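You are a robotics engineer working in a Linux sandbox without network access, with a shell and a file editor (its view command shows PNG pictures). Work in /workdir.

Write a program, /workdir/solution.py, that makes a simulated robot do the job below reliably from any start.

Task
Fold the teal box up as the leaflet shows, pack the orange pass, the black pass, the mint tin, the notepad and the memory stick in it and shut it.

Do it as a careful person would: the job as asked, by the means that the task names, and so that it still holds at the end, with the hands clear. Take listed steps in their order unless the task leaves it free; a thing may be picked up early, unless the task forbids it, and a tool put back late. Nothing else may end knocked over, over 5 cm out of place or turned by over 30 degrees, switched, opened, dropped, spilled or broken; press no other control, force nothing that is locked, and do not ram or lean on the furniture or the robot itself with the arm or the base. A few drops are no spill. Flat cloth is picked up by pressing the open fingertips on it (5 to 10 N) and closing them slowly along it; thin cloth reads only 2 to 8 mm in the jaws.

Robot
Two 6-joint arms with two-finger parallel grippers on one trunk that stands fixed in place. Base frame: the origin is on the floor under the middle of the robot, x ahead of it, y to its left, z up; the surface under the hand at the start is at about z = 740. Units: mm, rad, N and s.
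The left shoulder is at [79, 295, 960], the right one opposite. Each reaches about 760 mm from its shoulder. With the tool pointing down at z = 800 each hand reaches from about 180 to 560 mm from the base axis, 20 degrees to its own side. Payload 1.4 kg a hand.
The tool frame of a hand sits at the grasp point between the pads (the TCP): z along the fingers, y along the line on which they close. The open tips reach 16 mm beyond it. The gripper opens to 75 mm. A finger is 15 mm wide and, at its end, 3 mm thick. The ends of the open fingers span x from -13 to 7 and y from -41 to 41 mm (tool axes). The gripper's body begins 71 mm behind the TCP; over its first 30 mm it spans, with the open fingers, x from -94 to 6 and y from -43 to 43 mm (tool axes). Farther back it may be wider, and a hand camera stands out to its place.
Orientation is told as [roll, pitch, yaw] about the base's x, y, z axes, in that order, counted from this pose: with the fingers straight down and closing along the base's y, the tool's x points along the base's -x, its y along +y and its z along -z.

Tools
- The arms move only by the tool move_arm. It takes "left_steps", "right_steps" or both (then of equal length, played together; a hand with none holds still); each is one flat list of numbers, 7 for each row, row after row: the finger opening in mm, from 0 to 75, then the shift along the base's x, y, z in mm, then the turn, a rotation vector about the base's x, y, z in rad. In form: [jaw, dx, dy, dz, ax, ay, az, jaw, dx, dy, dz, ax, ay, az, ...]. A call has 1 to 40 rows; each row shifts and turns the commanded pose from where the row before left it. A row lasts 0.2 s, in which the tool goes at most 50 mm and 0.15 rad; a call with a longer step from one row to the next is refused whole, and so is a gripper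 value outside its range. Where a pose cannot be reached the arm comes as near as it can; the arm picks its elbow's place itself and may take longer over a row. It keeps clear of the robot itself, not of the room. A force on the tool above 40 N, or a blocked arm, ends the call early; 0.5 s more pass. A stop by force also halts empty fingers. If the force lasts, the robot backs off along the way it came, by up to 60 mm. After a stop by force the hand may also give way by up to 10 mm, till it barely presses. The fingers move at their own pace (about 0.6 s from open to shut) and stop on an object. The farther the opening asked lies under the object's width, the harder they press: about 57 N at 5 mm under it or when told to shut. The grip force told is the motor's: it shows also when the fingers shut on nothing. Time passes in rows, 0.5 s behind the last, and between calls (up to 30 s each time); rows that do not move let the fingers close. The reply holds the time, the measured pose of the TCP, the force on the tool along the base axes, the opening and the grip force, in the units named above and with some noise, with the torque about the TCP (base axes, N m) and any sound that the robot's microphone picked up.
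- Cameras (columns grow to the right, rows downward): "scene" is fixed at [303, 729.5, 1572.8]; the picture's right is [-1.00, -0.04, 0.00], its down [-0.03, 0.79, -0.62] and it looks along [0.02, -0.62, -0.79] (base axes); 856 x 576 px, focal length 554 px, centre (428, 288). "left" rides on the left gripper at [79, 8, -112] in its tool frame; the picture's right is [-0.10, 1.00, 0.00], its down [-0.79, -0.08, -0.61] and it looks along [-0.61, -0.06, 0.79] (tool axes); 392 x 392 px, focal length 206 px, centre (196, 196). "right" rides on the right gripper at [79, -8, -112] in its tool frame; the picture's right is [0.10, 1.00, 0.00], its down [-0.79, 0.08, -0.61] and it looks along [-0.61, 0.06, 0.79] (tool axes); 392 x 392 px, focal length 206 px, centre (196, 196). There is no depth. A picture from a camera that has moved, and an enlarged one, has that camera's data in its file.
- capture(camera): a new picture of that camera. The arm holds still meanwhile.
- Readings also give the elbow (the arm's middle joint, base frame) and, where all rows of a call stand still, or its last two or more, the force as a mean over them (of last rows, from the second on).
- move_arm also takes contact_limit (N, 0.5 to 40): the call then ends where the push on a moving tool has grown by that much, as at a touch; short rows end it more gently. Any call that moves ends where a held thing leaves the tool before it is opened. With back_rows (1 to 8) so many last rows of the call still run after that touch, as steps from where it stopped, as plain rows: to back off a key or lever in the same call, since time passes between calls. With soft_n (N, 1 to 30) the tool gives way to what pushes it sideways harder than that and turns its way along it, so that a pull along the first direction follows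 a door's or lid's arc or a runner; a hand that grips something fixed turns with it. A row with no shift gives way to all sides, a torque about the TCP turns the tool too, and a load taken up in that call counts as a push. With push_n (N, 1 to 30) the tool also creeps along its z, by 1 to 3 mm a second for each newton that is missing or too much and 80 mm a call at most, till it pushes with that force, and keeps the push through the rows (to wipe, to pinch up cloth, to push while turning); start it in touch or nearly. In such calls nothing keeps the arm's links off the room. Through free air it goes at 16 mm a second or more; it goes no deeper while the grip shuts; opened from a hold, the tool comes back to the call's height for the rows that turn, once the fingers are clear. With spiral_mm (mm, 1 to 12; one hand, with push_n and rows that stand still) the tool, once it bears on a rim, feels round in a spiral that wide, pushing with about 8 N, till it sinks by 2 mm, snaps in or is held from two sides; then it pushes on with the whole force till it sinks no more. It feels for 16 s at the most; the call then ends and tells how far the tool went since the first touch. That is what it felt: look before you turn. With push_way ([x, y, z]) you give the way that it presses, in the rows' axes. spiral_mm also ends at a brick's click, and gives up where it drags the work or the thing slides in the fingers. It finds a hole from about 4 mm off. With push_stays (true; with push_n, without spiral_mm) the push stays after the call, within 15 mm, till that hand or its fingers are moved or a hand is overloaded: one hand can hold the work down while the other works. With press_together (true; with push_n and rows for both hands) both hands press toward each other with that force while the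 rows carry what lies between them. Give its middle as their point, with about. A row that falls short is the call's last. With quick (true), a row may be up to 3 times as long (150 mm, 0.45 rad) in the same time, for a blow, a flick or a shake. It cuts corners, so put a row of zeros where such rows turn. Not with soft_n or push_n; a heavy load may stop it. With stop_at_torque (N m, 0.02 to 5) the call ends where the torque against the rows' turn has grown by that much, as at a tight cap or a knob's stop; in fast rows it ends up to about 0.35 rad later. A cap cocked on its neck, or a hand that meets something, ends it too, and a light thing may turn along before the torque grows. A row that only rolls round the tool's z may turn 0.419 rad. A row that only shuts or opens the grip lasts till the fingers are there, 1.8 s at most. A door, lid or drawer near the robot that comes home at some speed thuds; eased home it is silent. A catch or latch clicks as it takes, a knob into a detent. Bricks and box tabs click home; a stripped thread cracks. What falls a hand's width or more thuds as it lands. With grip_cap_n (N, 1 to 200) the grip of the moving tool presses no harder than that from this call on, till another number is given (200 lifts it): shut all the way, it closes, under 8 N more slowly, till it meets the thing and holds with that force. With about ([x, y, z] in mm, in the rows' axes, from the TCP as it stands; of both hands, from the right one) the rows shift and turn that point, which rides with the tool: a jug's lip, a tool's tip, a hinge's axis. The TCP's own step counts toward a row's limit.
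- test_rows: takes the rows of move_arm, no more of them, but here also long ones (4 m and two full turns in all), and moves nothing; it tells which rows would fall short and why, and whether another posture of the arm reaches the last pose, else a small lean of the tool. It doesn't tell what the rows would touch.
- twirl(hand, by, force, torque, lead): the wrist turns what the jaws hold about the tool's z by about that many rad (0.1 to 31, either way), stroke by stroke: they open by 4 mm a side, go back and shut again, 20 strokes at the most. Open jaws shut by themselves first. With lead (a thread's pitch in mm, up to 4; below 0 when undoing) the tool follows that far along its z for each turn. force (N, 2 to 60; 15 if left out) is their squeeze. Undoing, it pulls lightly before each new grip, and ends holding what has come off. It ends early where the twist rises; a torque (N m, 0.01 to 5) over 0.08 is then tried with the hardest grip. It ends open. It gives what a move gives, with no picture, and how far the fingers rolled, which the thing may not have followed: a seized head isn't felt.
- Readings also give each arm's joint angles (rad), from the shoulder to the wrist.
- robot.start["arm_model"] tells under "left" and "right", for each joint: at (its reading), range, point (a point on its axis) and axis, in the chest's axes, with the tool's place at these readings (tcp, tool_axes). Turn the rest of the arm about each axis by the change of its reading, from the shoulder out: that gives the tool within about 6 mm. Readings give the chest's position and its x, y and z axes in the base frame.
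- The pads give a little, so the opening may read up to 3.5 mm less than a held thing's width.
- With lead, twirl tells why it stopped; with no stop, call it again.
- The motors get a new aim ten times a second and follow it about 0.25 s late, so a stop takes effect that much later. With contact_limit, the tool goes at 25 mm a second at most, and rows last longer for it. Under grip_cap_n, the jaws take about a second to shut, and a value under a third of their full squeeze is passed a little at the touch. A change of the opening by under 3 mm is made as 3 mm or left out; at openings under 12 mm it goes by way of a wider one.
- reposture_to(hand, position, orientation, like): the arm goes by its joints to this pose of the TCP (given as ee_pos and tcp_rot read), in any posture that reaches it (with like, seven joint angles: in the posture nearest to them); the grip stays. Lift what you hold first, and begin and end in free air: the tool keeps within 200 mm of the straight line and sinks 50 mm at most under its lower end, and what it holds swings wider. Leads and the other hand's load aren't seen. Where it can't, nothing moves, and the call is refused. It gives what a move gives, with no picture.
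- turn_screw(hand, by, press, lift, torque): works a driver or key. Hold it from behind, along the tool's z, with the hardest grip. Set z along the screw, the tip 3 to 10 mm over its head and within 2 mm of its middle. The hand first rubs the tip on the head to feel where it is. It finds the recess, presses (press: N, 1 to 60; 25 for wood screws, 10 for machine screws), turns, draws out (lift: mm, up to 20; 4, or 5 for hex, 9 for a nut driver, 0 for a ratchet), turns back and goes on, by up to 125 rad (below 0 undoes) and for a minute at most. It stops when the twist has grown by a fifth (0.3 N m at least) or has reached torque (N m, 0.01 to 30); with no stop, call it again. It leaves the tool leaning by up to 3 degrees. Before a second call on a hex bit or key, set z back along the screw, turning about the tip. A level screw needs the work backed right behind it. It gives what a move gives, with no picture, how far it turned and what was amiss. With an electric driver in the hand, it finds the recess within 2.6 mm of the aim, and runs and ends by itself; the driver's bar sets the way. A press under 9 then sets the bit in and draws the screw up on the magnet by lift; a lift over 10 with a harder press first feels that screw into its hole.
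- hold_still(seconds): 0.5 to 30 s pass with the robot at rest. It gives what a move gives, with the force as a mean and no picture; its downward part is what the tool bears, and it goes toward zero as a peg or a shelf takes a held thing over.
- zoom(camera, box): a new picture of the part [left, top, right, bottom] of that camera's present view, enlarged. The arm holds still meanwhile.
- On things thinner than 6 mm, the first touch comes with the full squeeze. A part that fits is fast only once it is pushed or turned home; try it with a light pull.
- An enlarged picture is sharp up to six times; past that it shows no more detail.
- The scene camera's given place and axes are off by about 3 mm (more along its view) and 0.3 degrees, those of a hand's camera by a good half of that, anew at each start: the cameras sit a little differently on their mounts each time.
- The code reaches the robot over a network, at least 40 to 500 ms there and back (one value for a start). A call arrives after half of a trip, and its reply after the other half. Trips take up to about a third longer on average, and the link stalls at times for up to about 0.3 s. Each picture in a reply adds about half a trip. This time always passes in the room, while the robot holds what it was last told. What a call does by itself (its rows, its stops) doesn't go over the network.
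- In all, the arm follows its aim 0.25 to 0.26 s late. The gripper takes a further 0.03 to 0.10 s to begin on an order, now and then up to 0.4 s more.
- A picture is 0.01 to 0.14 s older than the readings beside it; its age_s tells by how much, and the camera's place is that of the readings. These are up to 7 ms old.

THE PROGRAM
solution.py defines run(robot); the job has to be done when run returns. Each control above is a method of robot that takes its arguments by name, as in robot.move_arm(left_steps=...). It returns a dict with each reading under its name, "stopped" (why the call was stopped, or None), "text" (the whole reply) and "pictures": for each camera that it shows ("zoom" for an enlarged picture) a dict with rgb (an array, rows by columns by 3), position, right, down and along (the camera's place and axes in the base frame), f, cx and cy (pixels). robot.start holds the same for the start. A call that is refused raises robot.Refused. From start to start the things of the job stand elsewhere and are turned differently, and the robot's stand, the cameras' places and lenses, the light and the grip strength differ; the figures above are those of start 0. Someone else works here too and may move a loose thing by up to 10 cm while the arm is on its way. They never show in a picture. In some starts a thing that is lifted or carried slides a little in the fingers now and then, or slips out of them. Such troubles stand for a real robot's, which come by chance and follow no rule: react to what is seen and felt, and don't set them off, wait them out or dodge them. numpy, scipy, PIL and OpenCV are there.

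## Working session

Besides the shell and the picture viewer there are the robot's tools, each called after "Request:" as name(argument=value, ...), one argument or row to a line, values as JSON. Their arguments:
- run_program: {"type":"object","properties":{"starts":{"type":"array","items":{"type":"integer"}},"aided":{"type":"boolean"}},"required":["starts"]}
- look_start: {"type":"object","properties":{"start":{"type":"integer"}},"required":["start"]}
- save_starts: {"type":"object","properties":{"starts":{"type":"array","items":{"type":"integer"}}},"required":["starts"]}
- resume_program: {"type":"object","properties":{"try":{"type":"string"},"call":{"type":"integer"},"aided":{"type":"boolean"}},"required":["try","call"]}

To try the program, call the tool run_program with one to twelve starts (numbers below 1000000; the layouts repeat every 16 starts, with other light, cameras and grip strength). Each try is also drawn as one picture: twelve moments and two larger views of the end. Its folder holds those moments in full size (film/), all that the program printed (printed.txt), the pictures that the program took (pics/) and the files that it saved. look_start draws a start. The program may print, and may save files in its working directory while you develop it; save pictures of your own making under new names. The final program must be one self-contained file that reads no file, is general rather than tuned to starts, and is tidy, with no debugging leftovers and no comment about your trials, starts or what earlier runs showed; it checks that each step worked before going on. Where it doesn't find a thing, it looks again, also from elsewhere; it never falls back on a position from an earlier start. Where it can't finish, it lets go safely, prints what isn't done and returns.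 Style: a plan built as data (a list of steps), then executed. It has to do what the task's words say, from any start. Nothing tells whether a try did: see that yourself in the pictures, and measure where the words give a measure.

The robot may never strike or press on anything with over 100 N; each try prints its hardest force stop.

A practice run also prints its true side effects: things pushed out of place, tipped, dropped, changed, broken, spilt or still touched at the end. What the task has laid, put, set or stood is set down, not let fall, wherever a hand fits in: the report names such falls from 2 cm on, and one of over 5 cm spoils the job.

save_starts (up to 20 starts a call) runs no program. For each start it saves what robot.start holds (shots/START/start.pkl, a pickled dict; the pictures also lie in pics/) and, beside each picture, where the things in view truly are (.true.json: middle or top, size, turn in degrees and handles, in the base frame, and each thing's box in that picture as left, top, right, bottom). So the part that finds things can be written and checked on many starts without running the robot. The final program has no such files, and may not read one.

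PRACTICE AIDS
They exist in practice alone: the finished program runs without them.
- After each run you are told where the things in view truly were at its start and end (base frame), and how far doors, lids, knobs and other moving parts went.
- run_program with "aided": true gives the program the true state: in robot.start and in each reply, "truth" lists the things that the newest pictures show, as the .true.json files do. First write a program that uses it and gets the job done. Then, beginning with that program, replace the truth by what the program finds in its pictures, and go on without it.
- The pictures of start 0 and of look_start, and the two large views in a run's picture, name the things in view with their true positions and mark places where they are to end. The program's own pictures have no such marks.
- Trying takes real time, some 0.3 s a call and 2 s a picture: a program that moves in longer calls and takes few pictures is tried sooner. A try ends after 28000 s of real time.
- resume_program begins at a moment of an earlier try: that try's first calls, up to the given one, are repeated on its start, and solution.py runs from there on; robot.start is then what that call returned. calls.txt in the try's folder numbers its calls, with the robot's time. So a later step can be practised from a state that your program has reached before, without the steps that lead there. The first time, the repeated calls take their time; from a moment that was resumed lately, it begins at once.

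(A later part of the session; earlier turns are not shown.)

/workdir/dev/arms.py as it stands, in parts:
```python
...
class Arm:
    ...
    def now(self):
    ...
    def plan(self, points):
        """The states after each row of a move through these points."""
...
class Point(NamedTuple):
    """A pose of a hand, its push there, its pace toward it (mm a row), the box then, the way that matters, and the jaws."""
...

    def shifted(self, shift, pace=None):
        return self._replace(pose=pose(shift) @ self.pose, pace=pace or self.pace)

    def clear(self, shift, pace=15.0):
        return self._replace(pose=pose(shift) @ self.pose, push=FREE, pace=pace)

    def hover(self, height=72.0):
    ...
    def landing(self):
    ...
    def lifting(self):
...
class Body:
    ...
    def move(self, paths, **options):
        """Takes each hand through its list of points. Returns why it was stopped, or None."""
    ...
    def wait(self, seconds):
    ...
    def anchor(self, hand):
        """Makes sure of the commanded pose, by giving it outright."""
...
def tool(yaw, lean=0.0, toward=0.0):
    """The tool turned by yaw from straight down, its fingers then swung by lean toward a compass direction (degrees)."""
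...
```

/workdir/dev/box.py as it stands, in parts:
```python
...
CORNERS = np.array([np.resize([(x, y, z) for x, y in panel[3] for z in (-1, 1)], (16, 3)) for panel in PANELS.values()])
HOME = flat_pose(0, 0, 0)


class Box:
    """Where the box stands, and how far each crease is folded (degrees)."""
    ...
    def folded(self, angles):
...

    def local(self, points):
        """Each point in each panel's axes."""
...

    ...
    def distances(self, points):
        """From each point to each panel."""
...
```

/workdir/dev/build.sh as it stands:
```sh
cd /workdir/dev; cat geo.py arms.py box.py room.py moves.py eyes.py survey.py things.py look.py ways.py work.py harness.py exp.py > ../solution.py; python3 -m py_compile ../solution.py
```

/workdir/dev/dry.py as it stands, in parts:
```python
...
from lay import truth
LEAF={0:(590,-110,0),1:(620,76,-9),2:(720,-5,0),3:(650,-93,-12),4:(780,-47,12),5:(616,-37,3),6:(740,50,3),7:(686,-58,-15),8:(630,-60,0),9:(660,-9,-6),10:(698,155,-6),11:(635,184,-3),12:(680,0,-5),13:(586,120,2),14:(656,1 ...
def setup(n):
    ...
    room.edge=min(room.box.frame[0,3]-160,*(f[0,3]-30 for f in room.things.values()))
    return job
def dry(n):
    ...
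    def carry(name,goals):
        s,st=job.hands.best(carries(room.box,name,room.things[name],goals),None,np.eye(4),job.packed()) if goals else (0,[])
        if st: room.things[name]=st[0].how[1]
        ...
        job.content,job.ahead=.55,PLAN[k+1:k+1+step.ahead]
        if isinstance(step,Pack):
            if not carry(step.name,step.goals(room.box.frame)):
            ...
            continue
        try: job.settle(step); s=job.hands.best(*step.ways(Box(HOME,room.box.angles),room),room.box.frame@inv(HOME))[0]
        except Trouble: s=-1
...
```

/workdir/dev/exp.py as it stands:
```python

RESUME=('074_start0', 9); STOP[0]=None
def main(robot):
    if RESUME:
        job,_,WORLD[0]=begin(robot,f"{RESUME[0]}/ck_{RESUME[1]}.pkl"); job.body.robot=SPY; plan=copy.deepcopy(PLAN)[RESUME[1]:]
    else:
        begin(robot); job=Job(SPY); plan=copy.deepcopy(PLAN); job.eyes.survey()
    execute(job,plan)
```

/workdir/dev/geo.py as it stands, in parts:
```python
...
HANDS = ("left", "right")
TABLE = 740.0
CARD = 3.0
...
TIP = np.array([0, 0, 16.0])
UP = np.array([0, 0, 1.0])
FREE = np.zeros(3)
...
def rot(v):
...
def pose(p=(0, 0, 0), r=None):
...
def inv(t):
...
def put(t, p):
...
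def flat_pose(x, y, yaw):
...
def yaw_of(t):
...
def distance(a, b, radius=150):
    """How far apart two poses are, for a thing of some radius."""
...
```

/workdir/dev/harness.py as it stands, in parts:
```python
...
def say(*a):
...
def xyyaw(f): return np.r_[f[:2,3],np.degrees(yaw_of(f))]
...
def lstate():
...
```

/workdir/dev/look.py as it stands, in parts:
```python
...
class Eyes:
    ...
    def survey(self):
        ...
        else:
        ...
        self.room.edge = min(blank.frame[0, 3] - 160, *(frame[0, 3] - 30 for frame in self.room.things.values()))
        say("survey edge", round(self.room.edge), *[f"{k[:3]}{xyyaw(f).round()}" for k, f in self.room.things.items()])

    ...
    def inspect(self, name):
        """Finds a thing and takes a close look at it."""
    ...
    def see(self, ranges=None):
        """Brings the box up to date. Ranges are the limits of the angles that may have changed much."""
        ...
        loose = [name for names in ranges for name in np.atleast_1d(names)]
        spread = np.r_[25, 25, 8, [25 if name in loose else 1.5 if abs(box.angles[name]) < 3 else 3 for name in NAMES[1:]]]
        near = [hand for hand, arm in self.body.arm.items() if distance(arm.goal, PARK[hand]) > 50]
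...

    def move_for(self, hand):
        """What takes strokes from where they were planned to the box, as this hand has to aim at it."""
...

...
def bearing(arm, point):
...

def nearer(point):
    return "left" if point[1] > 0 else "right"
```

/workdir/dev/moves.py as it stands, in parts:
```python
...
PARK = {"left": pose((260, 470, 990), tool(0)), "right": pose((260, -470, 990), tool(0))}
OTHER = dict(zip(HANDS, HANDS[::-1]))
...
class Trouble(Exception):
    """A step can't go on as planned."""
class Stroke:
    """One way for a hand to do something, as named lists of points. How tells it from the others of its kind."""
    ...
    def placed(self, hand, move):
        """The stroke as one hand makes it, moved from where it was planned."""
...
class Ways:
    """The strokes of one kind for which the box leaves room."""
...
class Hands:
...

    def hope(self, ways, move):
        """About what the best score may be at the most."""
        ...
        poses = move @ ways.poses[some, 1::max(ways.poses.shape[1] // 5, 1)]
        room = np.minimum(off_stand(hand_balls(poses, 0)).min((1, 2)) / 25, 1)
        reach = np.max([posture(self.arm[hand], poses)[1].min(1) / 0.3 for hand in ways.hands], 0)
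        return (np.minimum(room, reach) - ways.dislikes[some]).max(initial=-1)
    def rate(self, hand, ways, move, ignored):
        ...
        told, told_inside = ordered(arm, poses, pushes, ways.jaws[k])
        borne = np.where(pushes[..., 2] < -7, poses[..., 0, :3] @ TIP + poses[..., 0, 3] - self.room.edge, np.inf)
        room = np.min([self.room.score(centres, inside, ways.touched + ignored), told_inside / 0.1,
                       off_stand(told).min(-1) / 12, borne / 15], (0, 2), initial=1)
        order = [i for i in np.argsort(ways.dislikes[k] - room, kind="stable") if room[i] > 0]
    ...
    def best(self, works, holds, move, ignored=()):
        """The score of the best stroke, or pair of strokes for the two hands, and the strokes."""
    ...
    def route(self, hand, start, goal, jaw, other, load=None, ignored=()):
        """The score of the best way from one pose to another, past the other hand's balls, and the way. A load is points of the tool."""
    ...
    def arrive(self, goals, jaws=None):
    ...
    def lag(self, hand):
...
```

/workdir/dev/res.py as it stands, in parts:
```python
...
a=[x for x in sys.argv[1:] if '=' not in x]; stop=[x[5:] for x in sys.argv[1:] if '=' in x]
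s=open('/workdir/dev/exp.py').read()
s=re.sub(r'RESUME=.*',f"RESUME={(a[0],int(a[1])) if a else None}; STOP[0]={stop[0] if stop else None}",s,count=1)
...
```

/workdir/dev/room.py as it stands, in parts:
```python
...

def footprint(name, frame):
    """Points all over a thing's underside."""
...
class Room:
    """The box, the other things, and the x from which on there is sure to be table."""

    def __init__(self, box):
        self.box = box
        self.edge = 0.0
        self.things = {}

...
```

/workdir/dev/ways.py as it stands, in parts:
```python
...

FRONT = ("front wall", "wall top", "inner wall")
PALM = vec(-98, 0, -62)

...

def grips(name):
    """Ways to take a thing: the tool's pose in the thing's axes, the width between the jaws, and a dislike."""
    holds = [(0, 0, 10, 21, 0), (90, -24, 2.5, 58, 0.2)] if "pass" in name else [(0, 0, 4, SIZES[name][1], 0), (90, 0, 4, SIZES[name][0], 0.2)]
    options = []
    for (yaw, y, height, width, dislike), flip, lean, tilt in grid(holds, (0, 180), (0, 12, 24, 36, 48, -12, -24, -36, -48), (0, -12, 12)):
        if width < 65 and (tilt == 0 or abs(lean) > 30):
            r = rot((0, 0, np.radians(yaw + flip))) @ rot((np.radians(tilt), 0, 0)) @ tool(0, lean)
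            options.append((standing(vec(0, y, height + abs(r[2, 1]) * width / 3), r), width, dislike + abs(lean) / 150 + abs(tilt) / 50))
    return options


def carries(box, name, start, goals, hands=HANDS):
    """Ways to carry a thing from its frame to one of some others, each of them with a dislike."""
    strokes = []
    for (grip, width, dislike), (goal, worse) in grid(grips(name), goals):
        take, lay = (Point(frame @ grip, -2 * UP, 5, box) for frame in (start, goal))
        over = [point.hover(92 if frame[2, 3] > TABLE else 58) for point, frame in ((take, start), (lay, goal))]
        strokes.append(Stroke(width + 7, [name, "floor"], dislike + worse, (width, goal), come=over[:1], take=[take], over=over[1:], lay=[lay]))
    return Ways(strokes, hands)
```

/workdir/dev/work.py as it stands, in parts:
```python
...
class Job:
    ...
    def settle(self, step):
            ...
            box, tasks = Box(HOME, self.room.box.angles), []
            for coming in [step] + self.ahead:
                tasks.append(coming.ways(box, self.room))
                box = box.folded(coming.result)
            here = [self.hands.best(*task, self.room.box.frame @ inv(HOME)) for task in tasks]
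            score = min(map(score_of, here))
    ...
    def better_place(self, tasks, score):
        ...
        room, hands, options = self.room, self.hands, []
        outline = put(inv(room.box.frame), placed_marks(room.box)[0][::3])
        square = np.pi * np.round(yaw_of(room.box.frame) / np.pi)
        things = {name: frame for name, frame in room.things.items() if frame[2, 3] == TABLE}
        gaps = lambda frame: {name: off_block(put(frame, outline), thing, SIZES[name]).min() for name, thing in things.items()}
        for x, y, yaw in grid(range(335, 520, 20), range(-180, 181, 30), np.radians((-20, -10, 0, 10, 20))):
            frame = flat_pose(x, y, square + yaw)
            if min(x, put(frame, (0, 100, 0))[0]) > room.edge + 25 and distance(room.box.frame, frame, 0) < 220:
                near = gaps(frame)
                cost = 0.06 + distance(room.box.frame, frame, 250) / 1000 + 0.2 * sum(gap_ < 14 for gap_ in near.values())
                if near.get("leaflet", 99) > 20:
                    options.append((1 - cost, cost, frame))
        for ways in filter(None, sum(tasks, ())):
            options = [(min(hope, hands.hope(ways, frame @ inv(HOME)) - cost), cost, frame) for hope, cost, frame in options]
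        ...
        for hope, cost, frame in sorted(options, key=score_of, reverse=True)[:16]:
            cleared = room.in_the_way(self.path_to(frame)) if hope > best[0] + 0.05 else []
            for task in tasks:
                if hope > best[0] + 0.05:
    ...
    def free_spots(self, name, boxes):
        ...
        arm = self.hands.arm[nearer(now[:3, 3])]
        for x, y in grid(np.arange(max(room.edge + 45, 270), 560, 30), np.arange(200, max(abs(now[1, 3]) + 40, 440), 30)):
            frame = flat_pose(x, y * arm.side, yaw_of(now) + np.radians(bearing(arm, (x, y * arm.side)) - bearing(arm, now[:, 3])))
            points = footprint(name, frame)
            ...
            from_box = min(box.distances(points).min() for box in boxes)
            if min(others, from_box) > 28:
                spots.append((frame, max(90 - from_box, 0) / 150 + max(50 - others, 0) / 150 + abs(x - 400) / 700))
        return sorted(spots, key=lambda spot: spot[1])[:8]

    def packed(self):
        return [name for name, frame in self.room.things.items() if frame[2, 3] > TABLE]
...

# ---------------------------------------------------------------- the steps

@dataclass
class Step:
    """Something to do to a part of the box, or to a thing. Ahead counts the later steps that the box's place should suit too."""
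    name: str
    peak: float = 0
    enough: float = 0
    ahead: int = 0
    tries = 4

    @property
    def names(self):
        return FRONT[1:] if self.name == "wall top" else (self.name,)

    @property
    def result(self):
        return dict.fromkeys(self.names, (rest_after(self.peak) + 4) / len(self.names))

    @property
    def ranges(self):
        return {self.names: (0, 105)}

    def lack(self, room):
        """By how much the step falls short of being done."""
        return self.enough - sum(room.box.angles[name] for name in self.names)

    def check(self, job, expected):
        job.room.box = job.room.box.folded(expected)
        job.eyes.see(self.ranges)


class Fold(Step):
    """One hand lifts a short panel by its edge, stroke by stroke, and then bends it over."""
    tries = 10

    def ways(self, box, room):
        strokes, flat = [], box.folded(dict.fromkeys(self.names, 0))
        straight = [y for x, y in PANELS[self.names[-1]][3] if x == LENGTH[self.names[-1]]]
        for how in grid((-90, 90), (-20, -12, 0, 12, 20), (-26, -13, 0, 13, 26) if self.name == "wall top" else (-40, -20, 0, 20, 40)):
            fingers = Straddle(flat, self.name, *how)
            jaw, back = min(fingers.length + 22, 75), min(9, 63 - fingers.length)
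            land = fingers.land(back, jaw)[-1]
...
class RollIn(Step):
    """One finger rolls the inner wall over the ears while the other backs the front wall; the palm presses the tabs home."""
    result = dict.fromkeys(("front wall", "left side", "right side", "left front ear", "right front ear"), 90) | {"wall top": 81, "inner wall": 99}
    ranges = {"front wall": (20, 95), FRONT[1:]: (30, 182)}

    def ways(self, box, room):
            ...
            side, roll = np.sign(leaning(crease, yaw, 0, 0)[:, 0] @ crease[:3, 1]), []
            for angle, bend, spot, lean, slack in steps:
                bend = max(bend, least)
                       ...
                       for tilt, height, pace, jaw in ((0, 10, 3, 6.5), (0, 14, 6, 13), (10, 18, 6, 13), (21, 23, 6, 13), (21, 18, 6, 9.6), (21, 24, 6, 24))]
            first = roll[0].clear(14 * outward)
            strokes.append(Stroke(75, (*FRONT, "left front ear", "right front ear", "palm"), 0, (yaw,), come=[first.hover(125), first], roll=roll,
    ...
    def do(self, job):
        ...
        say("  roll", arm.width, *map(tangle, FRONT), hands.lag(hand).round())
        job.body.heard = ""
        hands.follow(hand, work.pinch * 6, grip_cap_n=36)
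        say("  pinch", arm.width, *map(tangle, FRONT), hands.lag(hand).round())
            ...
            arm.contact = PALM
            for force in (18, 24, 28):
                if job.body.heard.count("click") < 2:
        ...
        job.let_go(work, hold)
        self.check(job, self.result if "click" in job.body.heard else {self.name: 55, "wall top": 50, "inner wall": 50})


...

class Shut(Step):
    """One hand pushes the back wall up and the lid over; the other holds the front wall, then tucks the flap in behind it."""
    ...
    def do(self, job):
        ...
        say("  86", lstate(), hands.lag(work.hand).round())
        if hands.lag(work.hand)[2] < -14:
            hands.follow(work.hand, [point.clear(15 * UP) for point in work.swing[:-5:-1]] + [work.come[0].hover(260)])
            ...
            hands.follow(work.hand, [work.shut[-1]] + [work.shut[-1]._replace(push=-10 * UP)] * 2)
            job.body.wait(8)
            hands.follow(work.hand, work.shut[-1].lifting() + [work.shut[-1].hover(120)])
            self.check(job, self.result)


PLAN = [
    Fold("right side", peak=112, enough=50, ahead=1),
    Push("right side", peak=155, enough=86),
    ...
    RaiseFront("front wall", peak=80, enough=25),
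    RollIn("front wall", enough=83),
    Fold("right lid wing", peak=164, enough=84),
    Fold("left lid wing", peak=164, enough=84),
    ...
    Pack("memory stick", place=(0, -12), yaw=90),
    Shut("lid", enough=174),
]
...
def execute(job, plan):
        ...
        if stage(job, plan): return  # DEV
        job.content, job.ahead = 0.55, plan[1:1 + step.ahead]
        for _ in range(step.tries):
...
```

View /tmp/a.png

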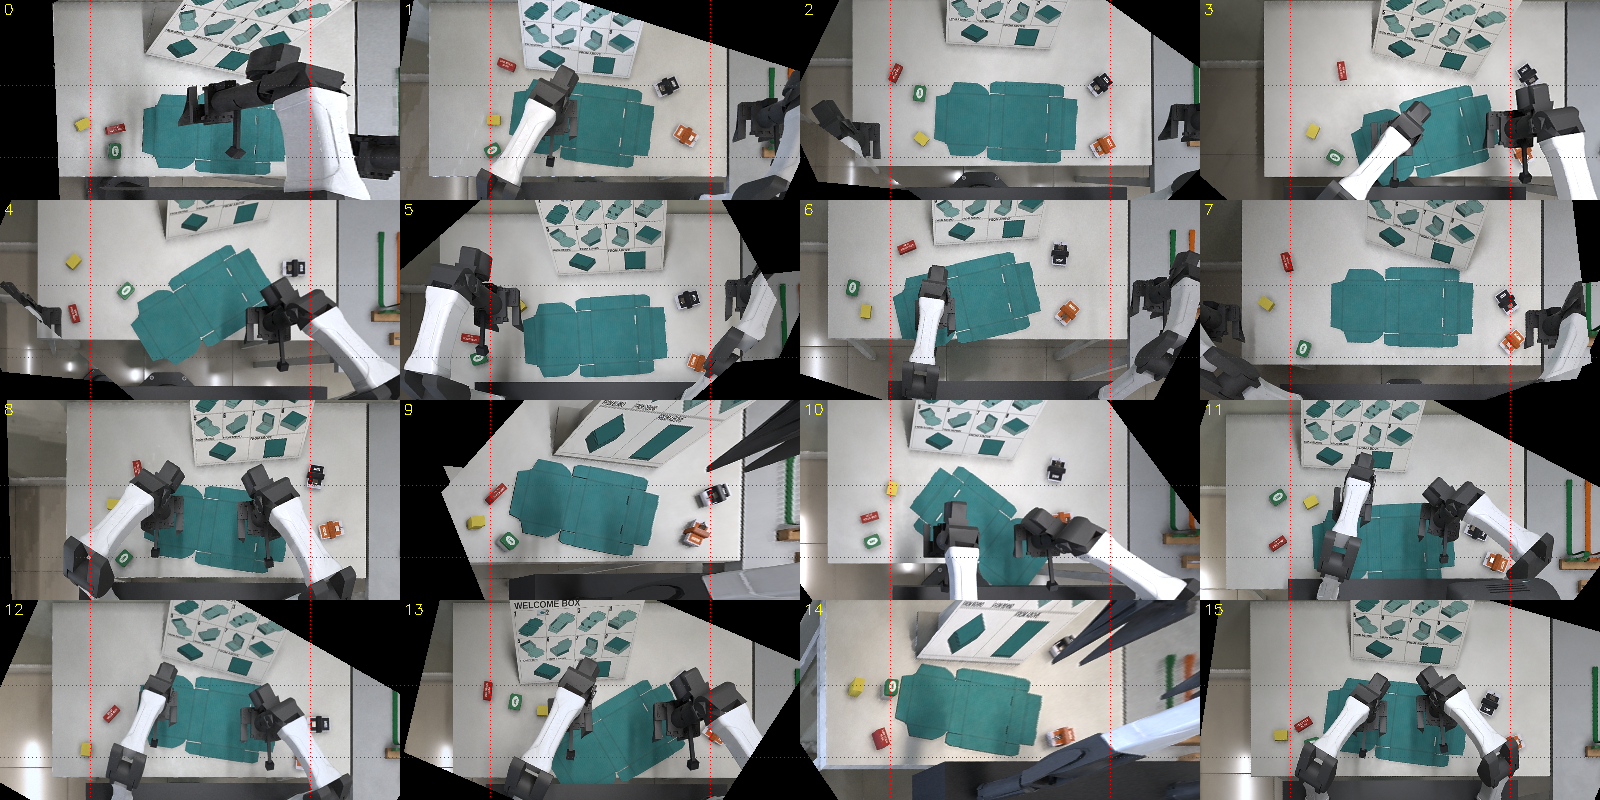

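```bash
cd /workdir/dev && cat > ed.py <<'E'
def sub(f,*pairs):
    s=open(f).read()
    for a,b in zip(pairs[::2],pairs[1::2]):
        if isinstance(a,tuple):
            i=s.index(a[0]); j=s.index(a[1],i) if a[1] else len(s); s=s[:i]+b+s[j:]
        else:
            assert s.count(a)==1,(s.count(a),a); s=s.replace(a,b)
    open(f,'w').write(s)
E
python - <<'E'
from ed import sub
sub('room.py','''    """The box, the other things, and the x from which on there is sure to be table."""''','''    """The box, the other things, those laid in it, and the least x and the span of y at which there is sure to be table."""''',
'''        self.edge = 0.0
        self.things = {}''','''        self.edge, self.span = 0.0, (0.0, 0.0)
        self.things, self.laid = {}, set()''')
sub('box.py','''    def local(self''','''    @property
    def latched(self):
        return self.angles["wall top"] + self.angles["inner wall"] > 175

    def local(self''','''HOME = flat_pose(0, 0, 0)
''','''HOME = flat_pose(0, 0, 0)
FRONT = ("front wall", "wall top", "inner wall")
LATCHED = dict.fromkeys(("front wall", "left side", "right side", "left front ear", "right front ear"), 89.5) | {"wall top": 80, "inner wall": 100}
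''')
sub('look.py','''        say("survey edge"''','''        across = [frame[1, 3] for frame in self.room.things.values()]
        self.room.span = min(across) - 60, max(across) + 60
        say("survey edge"''',
'''[25 if name in loose else 1.5 if''','''[0.3 if box.latched and name in LATCHED else 25 if name in loose else 1.5 if''')
sub('moves.py','''        room = np.minimum(off_stand(hand_balls(poses, 0)).min((1, 2)) / 25, 1)
''','''        room = np.min([off_stand(hand_balls(poses, 0)).min((1, 2)) / 25, self.borne(move @ ways.poses[some], ways.pushes[some]).min(1)], 0, initial=1)
''','''        borne = np.where(pushes[..., 2] < -7, poses[..., 0, :3] @ TIP + poses[..., 0, 3] - self.room.edge, np.inf)
''','','''/ 12, borne / 15]''','''/ 12, self.borne(poses, pushes)]''',
'''    def hope(''','''    def borne(self, poses, pushes):
        """The room between fingers that press down and the table's edge."""
        return np.where(pushes[..., 2] < -7, poses[..., 0, :3] @ TIP + poses[..., 0, 3] - self.room.edge, np.inf) / 15

    def hope(''')
sub('ways.py','''FRONT = ("front wall", "wall top", "inner wall")
''','',("def grips(name)","def carries"),'''def grips(name):
    """Ways to take a thing: the tool's pose in the thing's axes, the width between the jaws, and a dislike."""
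    length, breadth, _ = SIZES[name]
    # the jaws' yaw, where the fingertips go, the width, a dislike
    if "pass" in name:
        holds = [(0, (0, 0, 10), 21, 0), (90, (0, -24, 2.5), 58, 0.2)]
    elif "stick" in name:
        holds = [(0, (x, 0, 7), breadth, 0) for x in (-16, 16)]
    else:
        holds = [(0, (0, 0, 5), breadth, 0), (90, (0, 0, 5), length, 0.1)]
    options = []
    for (yaw, spot, width, dislike), flip, lean, tilt in grid(holds, (0, 180), range(-48, 49, 12), (0, -12, 12)):
        if tilt == 0 or abs(lean) > 30:
            r = rot((0, 0, np.radians(yaw + flip))) @ rot((np.radians(tilt), 0, 0)) @ tool(0, lean)
            options.append((standing(spot + UP * abs(r[2, 1]) * width / 3, r), width, dislike + abs(lean) / 150 + abs(tilt) / 50))
    return options


''',("def carries",None),'''def carries(box, name, start, goals, neighbours=(), hands=HANDS):
    """Ways to carry a thing from its frame to one of some others, each of them with a dislike."""
    strokes = []
    for (grip, width, dislike), (goal, worse) in grid(grips(name), goals):
        take, lay = (Point(frame @ grip, -2 * UP, 5, box) for frame in (start, goal))
        over = [point.hover(85 if frame[2, 3] > TABLE else 52) for point, frame in ((take, start), (lay, goal))]
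        fingers = hand_balls(lay.pose, width + 7)[:FINGERS]
        room = min([6] + [(off_block(fingers, frame, size) - RADII[:FINGERS]).min() for other, frame in neighbours for size in blocks(other)])
        strokes.append(Stroke(width + 7, [name, "floor"], dislike + worse - room / 40, (width, goal), come=over[:1], take=[take], over=over[1:], lay=[lay]))
    return Ways(strokes, hands)


def drags(box, name, frame, heading):
    """Ways to draw a far thing nearer, against a heading, with the closed fingers on its top."""
    strokes = []
    for how in grid(range(0, 360, 90), (30, 40, 50, 60), (0, -30, 30)):
        yaw, lean, aside = how
        top = Point(tiptoe(put(frame, (0, 0, 18)), tool(heading + yaw, lean, heading)), -6 * UP, 6, box)
        way = -rot(np.radians(heading + aside) * UP)[:, 0]
        end = top.clear(80 * way, 6)._replace(push=top.push + 3 * way)
        if box.distances(footprint(name, pose(80 * way) @ frame)).min() > 12:
            strokes.append(Stroke(0, [name], lean / 300 + abs(aside) / 300, how, come=[top.hover()], press=[top, end]))
    return Ways(strokes, [nearer(frame[:3, 3])]) if strokes else None
''')
sub('room.py','''def footprint(''','''def blocks(name):
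    """The sizes of blocks that make up a thing."""
    return [(58, 94, 11.5), (68, 21, 17)] if "pass" in name else [SIZES[name]]


def footprint(''')
sub('arms.py',("    def shifted","    def clear"),'')
sub('work.py','''            cleared = room.in_the_way(self.path_to(frame)) if hope > best[0] + 0.05 else []
''','''            cleared = room.in_the_way(self.path_to(frame)[1:]) if hope > best[0] + 0.05 else []
            cost += 0.5 * sum(not self.free_spots(name, self.path_to(frame)) for name in cleared)
''','''        for x, y in grid(np.arange(max(room.edge + 45, 270), 560, 30), np.arange(200, max(abs(now[1, 3]) + 40, 440), 30)):
''','''        for x, y in grid(np.arange(max(room.edge + 40, 270), 560, 30), np.arange(max(np.multiply(room.span, arm.side)), 150, -30)):
''','''max(90 - from_box, 0) / 150''','''max(130 - from_box, 0) / 150''',
("    def packed(self)","# ---------------------------------------------------------------- the steps"),'''    def bring(self, name):
        """Puts a thing where it is easy to take; one that no hand can grip is drawn nearer."""
        hands, room = self.hands, self.room
        if not self.carry(name, self.free_spots(name, [room.box.folded({"back wall": 0, "lid": 0})])):
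            frame = room.things[name]
            ways = drags(room.box, name, frame, bearing(hands.arm[nearer(frame[:3, 3])], frame[:, 3]))
            for work in hands.best(ways, None, np.eye(4))[1] if ways else ():
                say(" drag", name, work.how)
                hands.arrive(PARK | {work.hand: work.come[0].pose}, {work.hand: 0})
                top, end = work.press
                hands.follow(work.hand, top.landing() + [end] + end.lifting() + [end.hover()])

    def carry(self, name, goals):
        """Carries a thing to one of some frames. Tells whether a hand had room for that."""
        hands, room, eyes = self.hands, self.room, self.eyes
        packed = {other: frame for other, frame in room.things.items() if frame[2, 3] > TABLE and other != name}
        ways = carries(room.box, name, room.things[name], goals, packed.items()) if goals else None
        strokes = hands.best(ways, None, np.eye(4), packed)[1] if ways else []
        if not strokes:
            return False
        (work,) = strokes
        hand, arm, (width, goal) = work.hand, hands.arm[work.hand], work.how
        say(" carry", name, hand, width, "lean", np.degrees(np.arccos(-work.take[0].pose[2, 2])).round(), xyyaw(goal).round())
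        take, up = self.pick(name, work)
        lay, over, other = work.lay[0], work.over[0], hands.arm[OTHER[hand]]
        load = put(inv(take.pose), footprint(name, room.things[name]))
        path = hands.route(hand, up.pose, over.pose, width, balls(other, other.goal, 75)[0], load, [name])[1]
        if self.body.move({hand: [up._replace(pace=8)] + [Point(step, pace=25) for step in path] + [over]}):
            self.body.anchor(hand)
            lay, over, goal = take, up, room.things[name]
        elif goal[2, 3] > TABLE:
            planned = room.box.frame
            eyes.see()
            goal, lay = room.box.frame @ inv(planned) @ goal, lay.placed(eyes.move_for(hand, planned))
        hands.follow(hand, [over, lay.clear(24 * UP, 10)])
        arm.trim[:2] += np.clip(hands.lag(hand)[:2], -4, 4)
        hands.follow(hand, [lay.clear(9 * UP, 6), lay._replace(pace=3), lay])
        if arm.width < width - 9:
            raise Trouble(f"the {name} slipped out")
        room.things[name] = goal
        room.laid.add(name)
        hands.follow(hand, [lay._replace(jaw=arm.width + 8)] * 4)
        hands.follow(hand, [lay.clear(20 * UP, 6), over, over.hover(95)._replace(jaw=75)])
        view = eyes.take(hand)
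        for other in packed:
            eyes.spot(other, view)
        if not eyes.spot(name, view):
            eyes.inspect(name)
        return True

    def pick(self, name, work):
        """Grips a thing after a last look at it. Gives the point of the grip, and one above it."""
        hands, room, (width, _) = self.hands, self.room, work.how
        planned = room.things[name]
        hands.arrive(PARK | {work.hand: work.come[0].pose}, {work.hand: 75})
        if not self.eyes.spot(name, self.eyes.take(work.hand)):
            raise Trouble(f"the {name} isn't where it was")
        seen = min((room.things[name] @ pose(r=rot(half * UP)) for half in (0, np.pi)), key=lambda frame: distance(frame, planned))
        if distance(seen, planned, 50) > 15:
            raise Trouble(f"the {name} has moved")
        take, up = (point.placed(seen @ inv(planned)) for point in work.take + work.come)
        wide = min(width + (10 if seen[2, 3] > TABLE else 24), 75)
        room.laid.discard(name)
        hands.follow(work.hand, [point._replace(jaw=wide) for point in (up, up, take.clear(22 * UP), take.clear(FREE, 4), take.clear(FREE))])
        hands.follow(work.hand, [take.clear(FREE)._replace(jaw=0)] * 7, grip_cap_n=10)
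        say("  grip", hands.arm[work.hand].width, hands.lag(work.hand).round())
        if abs(hands.arm[work.hand].width - width) > 7:
            raise Trouble(f"the {name} isn't gripped as meant")
        return take, up if seen[2, 3] > TABLE else take.hover(36)


''',
'''    result = dict.fromkeys(("front wall", "left side", "right side", "left front ear", "right front ear"), 90) | {"wall top": 81, "inner wall": 99}
    ranges = {"front wall": (20, 95), FRONT[1:]: (30, 182)}
''','''    result, names = LATCHED, FRONT
    ranges = {"front wall": (20, 95), FRONT[1:]: (30, 170)}
''','''            for force in (18, 24, 28):''','''            for force in (18, 24, 28, 31, 34):''',
'''        self.check(job, self.result if "click" in job.body.heard else {self.name: 55, "wall top": 50, "inner wall": 50})
''','''        self.check(job, {self.name: 55, "wall top": 50, "inner wall": 50})

    def check(self, job, expected):
        if "click" in job.body.heard:
            job.room.box = job.room.box.folded(LATCHED)
            job.eyes.see()
        else:
            super().check(job, expected)
            if job.room.box.angles[self.name] > 80:
                job.room.box = job.room.box.folded({"wall top": 60, "inner wall": 95})
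''','''        job.body.heard = ""
''','',
'''            for angle, bend, spot, lean, slack in steps:''','''            for angle, bend, spot, lean, slack in steps if least < 150 else [(90, least, 40, 0, 25), steps[-1]]:''',
'''            first = roll[0].clear(14 * outward)''','''            first = roll[0].clear(-14 * roll[0].way * (1, 1, 0))''',
'''RollIn("front wall", enough=83)''','''RollIn("front wall", enough=265)''',
("@dataclass\nclass Pack","class Shut"),'''@dataclass
class Fetch:
    """A thing that lies at the end of the arms' reach is put nearer."""
    name: str
    ahead, tries, result = 0, 4, {}

    def lack(self, room):
        x, y = room.things[self.name][:2, 3]
        return float(np.hypot(x - 60, abs(y) - 300) > 535)

    def do(self, job):
        job.eyes.inspect(self.name)
        job.bring(self.name)
        self.check(job, {})

    def check(self, job, expected):
        job.eyes.inspect(self.name)


@dataclass
class Pack(Fetch):
    """A hand lays a thing on the box's floor, at a place and a yaw of the box's axes, clear of the lid's wings and flap."""
    place: tuple
    yaw: float
    tries = 8

    def goals(self, frame):
        return [(frame @ pose((*self.place, CARD), rot(np.radians(self.yaw + half) * UP)), 0) for half in (0, 180)]

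    def ways(self, box, room):
        goals = self.goals(box.frame)
        return carries(box, self.name, goals[0][0], goals[:1], hands=[nearer(room.things[self.name][:3, 3])]), None

    def lack(self, room):
        u, v, _ = put(inv(room.box.frame), footprint(self.name, room.things[self.name])).T
        return max(np.abs(u).max() - 94, -76 - v.min(), v.max() - 88, self.name not in room.laid)

    def do(self, job):
        job.eyes.inspect(self.name)
        if not job.carry(self.name, self.goals(job.room.box.frame)):
            job.bring(self.name)


''','''        if hands.lag(work.hand)[2] < -14:''','''        if hands.lag(work.hand)[2] < -17:''',
'''work.shut[-1].lifting() + [work.shut[-1].hover(120)])''','''work.shut[-1].lifting() + [work.shut[-1].hover(215)])''',
'''            job.body.wait(8)
            hands.follow(work.hand, work.shut''','''            job.body.wait(8)
            say("  91", lstate(), hands.lag(work.hand).round())
            hands.follow(work.hand, work.shut''',
'''PLAN = [
''','''PACKING = [
    Pack("orange pass", place=(-54, -20), yaw=0),
    Pack("black pass", place=(54, -20), yaw=0),
    Pack("mint tin", place=(-37, 56), yaw=0),
    Pack("notepad", place=(39, 56), yaw=0),
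    Pack("memory stick", place=(0, -10), yaw=90),
]
PLAN = [
    *[Fetch(step.name) for step in PACKING],
''',('''    Fold("right lid wing"''','''    Shut("lid"'''),'''    Fold("right lid wing", peak=157, enough=84),
    Fold("left lid wing", peak=157, enough=84),
    Fold("lid flap", peak=142, enough=74),
    RaiseBack("back wall", peak=58, enough=8, ahead=6),
    *PACKING,
    *PACKING,  # once more, for what the fingers have nudged aside
''')
E
python - <<'E'
import sys; sys.path.insert(0,'/workdir/dev')
from ed import sub
sub('/workdir/dev/work.py','''job.content, job.ahead = 0.55, plan[1:1 + step.ahead]''','''job.content, job.ahead = 0.55, plan[1:1 + step.ahead]''','ahead=6','ahead=11',
'''            for coming in [step] + self.ahead:''','''            for coming in {id(coming): coming for coming in [step] + self.ahead}.values():''')
sub('/workdir/dev/dry.py','''    return job''','''    ac=[f[1,3] for f in room.things.values()]; room.span=min(ac)-60,max(ac)+60
    return job''','job.packed()','[k for k,f in room.things.items() if f[2,3]>TABLE]',
('''        if isinstance(step,Pack):''','''        try: job.settle'''),'''        if isinstance(step,Fetch):
            for _ in range(3):
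                if step.lack(room)<=0: break
                if isinstance(step,Pack) and carry(step.name,step.goals(room.box.frame)): room.laid.add(step.name); continue
                if not carry(step.name,job.free_spots(step.name,[room.box.folded({"back wall": 0, "lid": 0})])):
                    f=room.things[step.name]; w=drags(room.box,step.name,f,bearing(job.hands.arm[nearer(f[:3,3])],f[:,3]))
                    s,st=job.hands.best(w,None,np.eye(4)) if w else (0,[]); out.append(f'DRAG{s*100:.0f}')
                    if st: room.things[step.name]=pose(st[0].press[1].pose[:3,3]-st[0].press[0].pose[:3,3])@f; room.things[step.name][2,3]=TABLE
            continue
''',"0:(590,-110,0)","0:(648,12,-12)","8:(630,-60,0)","8:(645,-190,-4)","12:(680,0,-5)","12:(600,-80,14)","15:(640,0,0)","15:(635,-25,3)")
E
cd /workdir/dev; python res.py; export OMP_NUM_THREADS=1; (python dry.py 2,3,4,8 > /tmp/d1.txt 2>&1 &) ; python dry.py 6,10,13,14 > /tmp/d2.txt 2>&1; sleep 15; cat /tmp/d1.txt /tmp/d2.txt
```

```text
2 mem>76 [375,-90,-20:100] Rs96 Rs89 [415,-90,-20:100] Ls100 Ls80 [435,-90,-20:100] Lf70 Lb75 min>86 not0 [335,60,0:96] Rf80 Rb65 T76 F61 F45 Rw100 not>99 [435,-90,10:100] Lw98 Fl100 [395,-60,10:100] B88 ora100 bla84 min100 not92 mem92 Lid100 26s
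3 bla>76 mem>84 Rs96 Rs79 [415,-180,10:100] Ls100 Ls92 [435,-180,0:100] Lf80 Lb75 [335,-180,10:100] Rf80 Rb65 [335,-180,0:100] T88 F71 F66 Rw92 min>100 [395,-120,0:100] Lw98 Fl100 [355,-90,0:100] B96 ora100 bla92 min79 not92 mem92 Lid100 22s
4 bla>76 not>58 ora>100 min>76 [395,-120,-20:96] Rs68 Rs75 [495,-150,-20:96] Ls65 Ls80 Lf80 Lb61 [395,-60,0:96] Rf36 Rb65 T100 F55 [395,-60,-10:100] F61 [395,-30,0:100] Rw100 [395,0,-20:100] Lw40 Fl100 B84 ora100 bla92 min7 not100 mem92 Lid56 18s
8 bla>41 bla>56 bla>56 mem>84 Rs68 Rs77 [435,-180,0:100] Ls100 Ls92 Lf80 Lb75 [335,-150,0:100] Rf78 Rb65 T82 F71 F66 Rw98 [355,-90,-10:100] Lw98 Fl100 B96 ora100 bla32 min100 not92 mem92 Lid100 14s
6 bla0 DRAG97 bla0 DRAG100 min>76 mem-100 DRAG97 mem>52 mem>52 [375,120,0:92] Rs66 Rs71 [495,120,20:92] Ls70 Ls82 Lf80 Lb75 [375,60,0:92] Rf80 Rb69 [395,30,-10:100] T74 [395,0,-10:100] F65 [395,0,-20:100] F67 [395,0,0:100] Rw100 [395,30,-20:100] Lw55 Fl100 [375,30,0:100] B96 ora100 bla92 min92 not100 mem52 Lid92 22s
10 bla>64 Rs100 Rs96 ora>100 [355,150,160:100] Ls100 Ls85 [335,180,170:100] Lf80 Lb65 [435,180,180:100] Rf80 Rb75 [395,180,-170:100] T100 F71 F67 ora>100 [495,120,160:100] Rw98 Lw62 Fl84 [375,60,-160:100] B96 ora-26 bla81 min84 not84 mem100 Lid82 21s
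13 [355,-150,20:100] Rs100 Rs85 [375,-150,20:100] Ls72 Ls89 min>100 not>100 [435,-60,10:100] Lf80 Lb75 [355,-60,10:100] Rf80 Rb65 [335,-60,10:100] T100 F71 F64 Rw100 [395,-60,0:100] Lw100 Fl100 B96 ora100 bla84 min100 not92 mem92 Lid100 21s
14 bla>44 not>76 [355,60,20:96] Rs96 Rs81 [435,90,20:100] Ls96 Ls85 Lf80 Lb62 [335,60,-10:96] Rf80 Rb73 [335,60,0:100] T76 F61 [335,30,0:100] F59 Rw100 [395,60,-10:100] Lw100 Fl100 B80 ora100 bla84 min68 not92 mem92 Lid82 18s
```

```bash
cd /workdir/dev && python - <<'E'
from ed import sub
sub('work.py',('''        outline = put(inv(room.box.frame), placed_marks''','''        for ways in filter(None'''),'''        square = np.pi * np.round(yaw_of(room.box.frame) / np.pi)
        things = {name: footprint(name, frame) for name, frame in room.things.items() if frame[2, 3] == TABLE}
        for x, y, yaw in grid(range(335, 520, 20), range(-180, 181, 30), np.radians((-20, -10, 0, 10, 20))):
            frame = flat_pose(x, y, square + yaw)
            if min(x, put(frame, (0, 100, 0))[0]) > room.edge + 25 and distance(room.box.frame, frame, 0) < 220:
                near = [name for name, points in things.items() if room.box.distances(put(room.box.frame @ inv(frame), points)).min() < 16]
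                cost = 0.06 + distance(room.box.frame, frame, 250) / 1000 + 0.2 * len(near)
                options += [(1 - cost, cost, frame)] * ("leaflet" not in near)
''','''            if min(others, from_box) > 28:''','''            if min(others, from_box) > 20 and stretch(frame) < 505:''',
'''560, 30), np.arange(max(np.multiply(room.span, arm.side)), 150, -30)):''','''565, 25), np.arange(max(np.multiply(room.span, arm.side)), 150, -35)):''',
'''        x, y = room.things[self.name][:2, 3]
        return float(np.hypot(x - 60, abs(y) - 300) > 535)''','''        return float(stretch(room.things[self.name]) > 535)''')
sub('look.py','''def nearer(''','''def stretch(frame):
    """How far a place lies from the nearer shoulder."""
    return np.hypot(frame[0, 3] - 60, abs(frame[1, 3]) - 300)


def nearer(''','''    def move_for(self, hand):''','''    def move_for(self, hand, planned=HOME):''','''self.room.box.frame @ inv(HOME)''','''self.room.box.frame @ inv(planned)''')
E
python res.py; export OMP_NUM_THREADS=1; (python dry.py 2,8 > /tmp/d1.txt 2>&1 &) ; python dry.py 6,4 > /tmp/d2.txt 2>&1; sleep 5; cat /tmp/d1.txt /tmp/d2.txt
```

```text
2 mem>76 [375,-90,-20:100] Rs96 Rs89 [415,-90,-20:100] Ls100 Ls80 [435,-90,-20:100] Lf70 Lb75 [375,-120,0:100] [355,-120,0:100] Rf78 Rb65 T100 F71 F67 Rw96 [355,-120,-10:100] Lw93 Fl100 [355,-90,-10:100] B96 ora100 bla84 min100 not48 mem92 Lid100 23s
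8 bla>32 mem>84 Rs68 Rs77 [435,-180,0:100] Ls100 Ls92 Lf80 Lb75 [335,-150,0:100] Rf78 Rb65 T82 F71 F66 Rw98 [355,-90,-10:100] Lw98 Fl100 B96 ora100 bla55 min100 not92 mem92 Lid100 13s
6 bla>56 min>76 mem-100 DRAG97 mem>52 [375,30,-20:92] Rs46 Rs73 [495,60,20:92] Ls60 Ls85 Lf80 Lb75 [375,30,0:96] Rf80 Rb65 T100 [395,0,0:100] F66 [395,-30,-10:100] F54 [395,-30,0:100] Rw100 [395,30,-20:100] Lw55 Fl100 [375,30,0:100] B96 ora100 bla72 min92 not100 mem92 Lid92 21s
4 bla>76 not>58 ora>100 min>92 [395,-120,-20:96] Rs68 Rs75 [515,-120,-10:100] Ls47 Ls82 Lf80 Lb73 [395,-30,0:96] Rf75 Rb65 T100 F53 [395,-60,-10:100] F61 [395,-30,0:100] Rw100 [395,30,-20:100] Lw45 [395,0,-20:100] Fl100 B84 ora100 bla92 min79 not100 mem92 Lid56 18s
```

Request:
run_program(
  starts=[6,10,0],
  aided=true,
)

```text
start 6: the program ran to its end; ended at 1119 s after 486 calls; force stops 0; side effects: none; picture: runs/076_start6/film.png
truly, at the start (base frame, mm): teal box middle [509.0, 59.0, 741.0], turned 13.0 degrees; orange pass middle [446.0, -266.0, 748.0], turned 48.0 degrees; teal box inside top [508.0, 60.0, 743.0], turned 13.0 degrees; black pass middle [682.0, -235.0, 748.0], turned -95.0 degrees; mint tin middle [541.0, 587.0, 749.0], turned -12.0 degrees; notepad middle [449.0, 536.0, 749.0], turned -7.0 degrees; memory stick middle [704.0, 374.0, 749.0], turned 113.0 degrees; teal box left lid wing middle [336.0, 259.0, 741.0], turned to 0.0 degrees (shut 90.0, open 0.0); teal box left back ear middle [352.0, 143.0, 741.0], turned to 0.0 degrees (shut 90.0, open 0.0); teal box lid middle [456.0, 284.0, 741.0], turned to 0.0 degrees (shut 90.0, open 0.0); green lanyard head middle [450.0, -689.0, 795.0], turned -90.0 degrees; teal box lid flap middle [431.0,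 389.0, 741.0], turned to 0.0 degrees (shut 90.0, open 0.0); teal box back wall middle [482.0, 174.0, 741.0], turned to -0.0 degrees (shut 90.0, open 0.0); teal box left side middle [379.0, 28.0, 741.0], turned to 0.0 degrees (shut 90.0, open 0.0); teal box right lid wing middle [575.0, 315.0, 741.0], turned to 0.0 degrees (shut 90.0, open 0.0); long lanyard rest middle [441.0, -765.0, 765.0], turned -90.0 degrees
truly, at the end (base frame, mm): teal box middle [391.0, 7.0, 742.0], turned -8.0 degrees; orange pass middle [441.0, -270.0, 748.0], turned 38.0 degrees; teal box inside top [391.0, 9.0, 743.0], turned -8.0 degrees; black pass middle [530.0, -252.0, 748.0], turned -96.0 degrees; mint tin middle [386.0, 642.0, 749.0], turned 3.0 degrees; memory stick middle [388.0, 502.0, 749.0], turned 136.0 degrees; teal box inner wall middle [367.0, -167.0, 750.0], turned to 20.2 degrees (shut 90.0, open 0.0); teal box wall top middle [371.0, -140.0, 742.0], turned to -0.3 degrees (shut 90.0, open 0.0); teal box front wall middle [375.0, -110.0, 742.0], turned to -0.1 degrees (shut 90.0, open 0.0); teal box left front ear middle [300.0, -73.0, 770.0], turned to 83.6 degrees (shut 90.0, open 0.0); teal box right front ear middle [458.0, -93.0, 771.0], turned to 87.3 degrees (shut 90.0, open 0.0); teal box right side middle [499.0, -8.0, 768.0], turned to 84.8 degrees (shut 90.0, open 0.0); teal box left side middle [284.0, 22.0, 768.0], turned to 86.1 degrees (shut 90.0, open 0.0); teal box right back ear middle [482.0, 79.0, 771.0], turned to 99.2 degrees (shut 90.0, open 0.0); teal box left back ear middle [325.0, 104.0, 770.0], turned to 93.0 degrees (shut 90.0, open 0.0); teal box back wall middle [407.0, 124.0, 741.0], turned to 0.0 degrees (shut 90.0, open 0.0)
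truly, parts that move: teal box left lid wing turns from 90 (shut) to 0 (open) degrees: 0 at the start, 0 to 0 on the way, 0 at the end; teal box left back ear turns from 90 (shut) to 0 (open) degrees: 0 at the start, -78.3 to 156.8 on the way, 93 at the end; teal box lid turns from 90 (shut) to 0 (open) degrees: 0 at the start, -0.1 to 0 on the way, 0 at the end; teal box lid flap turns from 90 (shut) to 0 (open) degrees: 0 at the start, 0 to 0 on the way, 0 at the end; teal box back wall turns from 90 (shut) to 0 (open) degrees: -0 at the start, -0 to 0.1 on the way, 0 at the end; teal box left side turns from 90 (shut) to 0 (open) degrees: 0 at the start, 0 to 160.9 on the way, 86.1 at the end; teal box right lid wing turns from 90 (shut) to 0 (open) degrees: 0 at the start, 0 to 0.1 on the way, 0.1 at the end; teal box left front ear turns from 90 (shut) to 0 (open) degrees: -0 at the start, -78.4 to 141.4 on the way, 83.6 at the end
EXC

start 10: the program ran to its end; ended at 998 s after 484 calls; force stops 1, the hardest at 40 N; side effects: none; picture: runs/076_start10/film.png
truly, at the start (base frame, mm): teal box middle [425.0, 141.0, 741.0], turned 143.0 degrees; orange pass middle [414.0, -241.0, 748.0], turned -172.0 degrees; black pass middle [616.0, -221.0, 748.0], turned -101.0 degrees; mint tin middle [332.0, 510.0, 749.0], turned -69.0 degrees; notepad middle [540.0, 431.0, 749.0], turned -12.0 degrees; memory stick middle [427.0, 521.0, 749.0], turned 106.0 degrees; teal box lid middle [285.0, -43.0, 741.0], turned to -0.0 degrees (shut 90.0, open 0.0); teal box right side middle [319.0, 222.0, 741.0], turned to 0.0 degrees (shut 90.0, open 0.0); teal box back wall middle [354.0, 47.0, 741.0], turned to -0.0 degrees (shut 90.0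, open 0.0); teal box right lid wing middle [185.0, 29.0, 741.0], turned to 0.0 degrees (shut 90.0, open 0.0); teal box right front ear middle [391.0, 315.0, 741.0], turned to 0.0 degrees (shut 90.0, open 0.0); teal box right back ear middle [248.0, 128.0, 741.0], turned to 0.0 degrees (shut 90.0, open 0.0); teal box lid flap middle [219.0, -129.0, 741.0], turned to 0.0 degrees (shut 90.0, open 0.0); teal box left lid wing middle [381.0, -120.0, 741.0], turned to 0.0 degrees (shut 90.0, open 0.0); teal box left back ear middle [460.0, -33.0, 741.0], turned to 0.0 degrees (shut 90.0, open 0.0); teal box front wall middle [497.0, 235.0, 741.0], turned to -0.0 degrees (shut 90.0, open 0.0)
truly, at the end (base frame, mm): teal box middle [410.0, 155.0, 742.0], turned 178.0 degrees; orange pass middle [404.0, -300.0, 748.0], turned 179.0 degrees; teal box inside top [410.0, 153.0, 743.0], turned 178.0 degrees; black pass middle [553.0, -298.0, 748.0], turned -110.0 degrees; notepad middle [540.0, 431.0, 749.0], turned -12.0 degrees; memory stick middle [427.0, 521.0, 749.0], turned 106.0 degrees; teal box right lid wing middle [281.0, -77.0, 742.0], turned to 0.2 degrees (shut 90.0, open 0.0); teal box lid middle [403.0, -76.0, 741.0], turned to 0.0 degrees (shut 90.0, open 0.0); teal box right back ear middle [330.0, 69.0, 769.0], turned to 90.3 degrees (shut 90.0, open 0.0); teal box lid flap middle [400.0, -185.0, 742.0], turned to 0.1 degrees (shut 90.0, open 0.0); teal box back wall middle [407.0, 36.0, 742.0], turned to -0.0 degrees (shut 90.0, open 0.0); teal box right side middle [303.0, 158.0, 768.0], turned to 88.8 degrees (shut 90.0, open 0.0); teal box left back ear middle [486.0, 69.0, 769.0], turned to 99.0 degrees (shut 90.0, open 0.0); teal box left lid wing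 middle [526.0, -83.0, 742.0], turned to 0.1 degrees (shut 90.0, open 0.0); teal box wall top middle [412.0, 243.0, 795.0], turned to 78.7 degrees (shut 90.0, open 0.0); teal box left side middle [517.0, 152.0, 768.0], turned to 88.8 degrees (shut 90.0, open 0.0)
truly, parts that move: teal box lid turns from 90 (shut) to 0 (open) degrees: -0 at the start, -0.1 to -0 on the way, 0 at the end; teal box right side turns from 90 (shut) to 0 (open) degrees: 0 at the start, 0 to 159.8 on the way, 88.8 at the end; teal box back wall turns from 90 (shut) to 0 (open) degrees: -0 at the start, -0 to 1.3 on the way, -0 at the end; teal box right lid wing turns from 90 (shut) to 0 (open) degrees: 0 at the start, 0 to 0.2 on the way, 0.2 at the end; teal box right front ear turns from 90 (shut) to 0 (open) degrees: 0 at the start, -72.5 to 143.3 on the way, 89.6 at the end; teal box right back ear turns from 90 (shut) to 0 (open) degrees: 0 at the start, -75 to 152.2 on the way, 90.3 at the end; teal box lid flap turns from 90 (shut) to 0 (open) degrees: 0 at the start, 0 to 0.1 on the way, 0.1 at the end; teal box left lid wing turns from 90 (shut) to 0 (open) degrees: 0 at the start, 0 to 0.1 on the way, 0.1 at the end
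EXC

start 0: the program ran to its end; ended at 1262 s after 588 calls; force stops 0; side effects: none; picture: runs/076_start0/film.png
truly, at the start (base frame, mm): teal box middle [365.0, -128.0, 741.0], turned -2.0 degrees; orange pass middle [271.0, -389.0, 748.0], turned -129.0 degrees; teal box inside top [365.0, -126.0, 743.0], turned -2.0 degrees; black pass middle [449.0, -418.0, 748.0], turned 164.0 degrees; mint tin middle [298.0, 353.0, 749.0], turned -4.0 degrees; notepad middle [403.0, 476.0, 749.0], turned -64.0 degrees; memory stick middle [384.0, 349.0, 749.0], turned 103.0 degrees; teal box lid flap middle [379.0, 212.0, 741.0], turned to 0.0 degrees (shut 90.0, open 0.0); teal box lid middle [374.0, 104.0, 741.0], turned to 0.0 degrees (shut 90.0, open 0.0); teal box right lid wing middle [497.0, 102.0, 741.0], turned to 0.0 degrees (shut 90.0, open 0.0); teal box left lid wing middle [252.0, 112.0, 741.0], turned to 0.0 degrees (shut 90.0, open 0.0); teal box left side middle [232.0, -122.0, 741.0], turned to 0.0 degrees (shut 90.0, open 0.0); teal box left back ear middle [237.0, -5.0, 741.0], turned to 0.0 degrees (shut 90.0, open 0.0); teal box back wall middle [370.0, -9.0, 741.0], turned to -0.0 degrees (shut 90.0, open 0.0); teal box left front ear middle [227.0, -239.0, 741.0], turned to -0.0 degrees (shut 90.0, open 0.0); teal box right back ear middle [502.0, -16.0, 741.0], turned to 0.0 degrees (shut 90.0, open 0.0)
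truly, at the end (base frame, mm): teal box middle [362.0, -59.0, 741.0], turned 0.0 degrees; green lanyard head middle [300.0, -789.0, 795.0], turned -90.0 degrees; teal box wall top middle [362.0, -147.0, 795.0], turned to 78.9 degrees (shut 90.0, open 0.0); teal box left front ear middle [284.0, -147.0, 768.0], turned to 89.6 degrees (shut 90.0, open 0.0); teal box front wall middle [362.0, -151.0, 768.0], turned to 89.6 degrees (shut 90.0, open 0.0); teal box lid flap middle [362.0, -139.0, 785.0], turned to 90.2 degrees (shut 90.0, open 0.0); teal box inner wall middle [362.0, -144.0, 770.0], turned to 100.2 degrees (shut 90.0, open 0.0)
truly, parts that move: teal box lid flap turns from 90 (shut) to 0 (open) degrees: 0 at the start, 0 to 139.7 on the way, 90.2 at the end; teal box lid turns from 90 (shut) to 0 (open) degrees: 0 at the start, -1.7 to 92.1 on the way, 88.6 at the end; teal box right lid wing turns from 90 (shut) to 0 (open) degrees: 0 at the start, 0 to 156.2 on the way, 93 at the end; teal box left lid wing turns from 90 (shut) to 0 (open) degrees: 0 at the start, 0 to 149.1 on the way, 88.8 at the end; teal box left side turns from 90 (shut) to 0 (open) degrees: 0 at the start, 0 to 159.8 on the way, 89.6 at the end; teal box left back ear turns from 90 (shut) to 0 (open) degrees: 0 at the start, -74.8 to 157.2 on the way, 89.1 at the end; teal box back wall turns from 90 (shut) to 0 (open) degrees: -0 at the start, -0.1 to 12.4 on the way, 12.4 at the end; teal box left front ear turns from 90 (shut) to 0 (open) degrees: -0 at the start, -74.8 to 142.7 on the way, 89.6 at the end
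```

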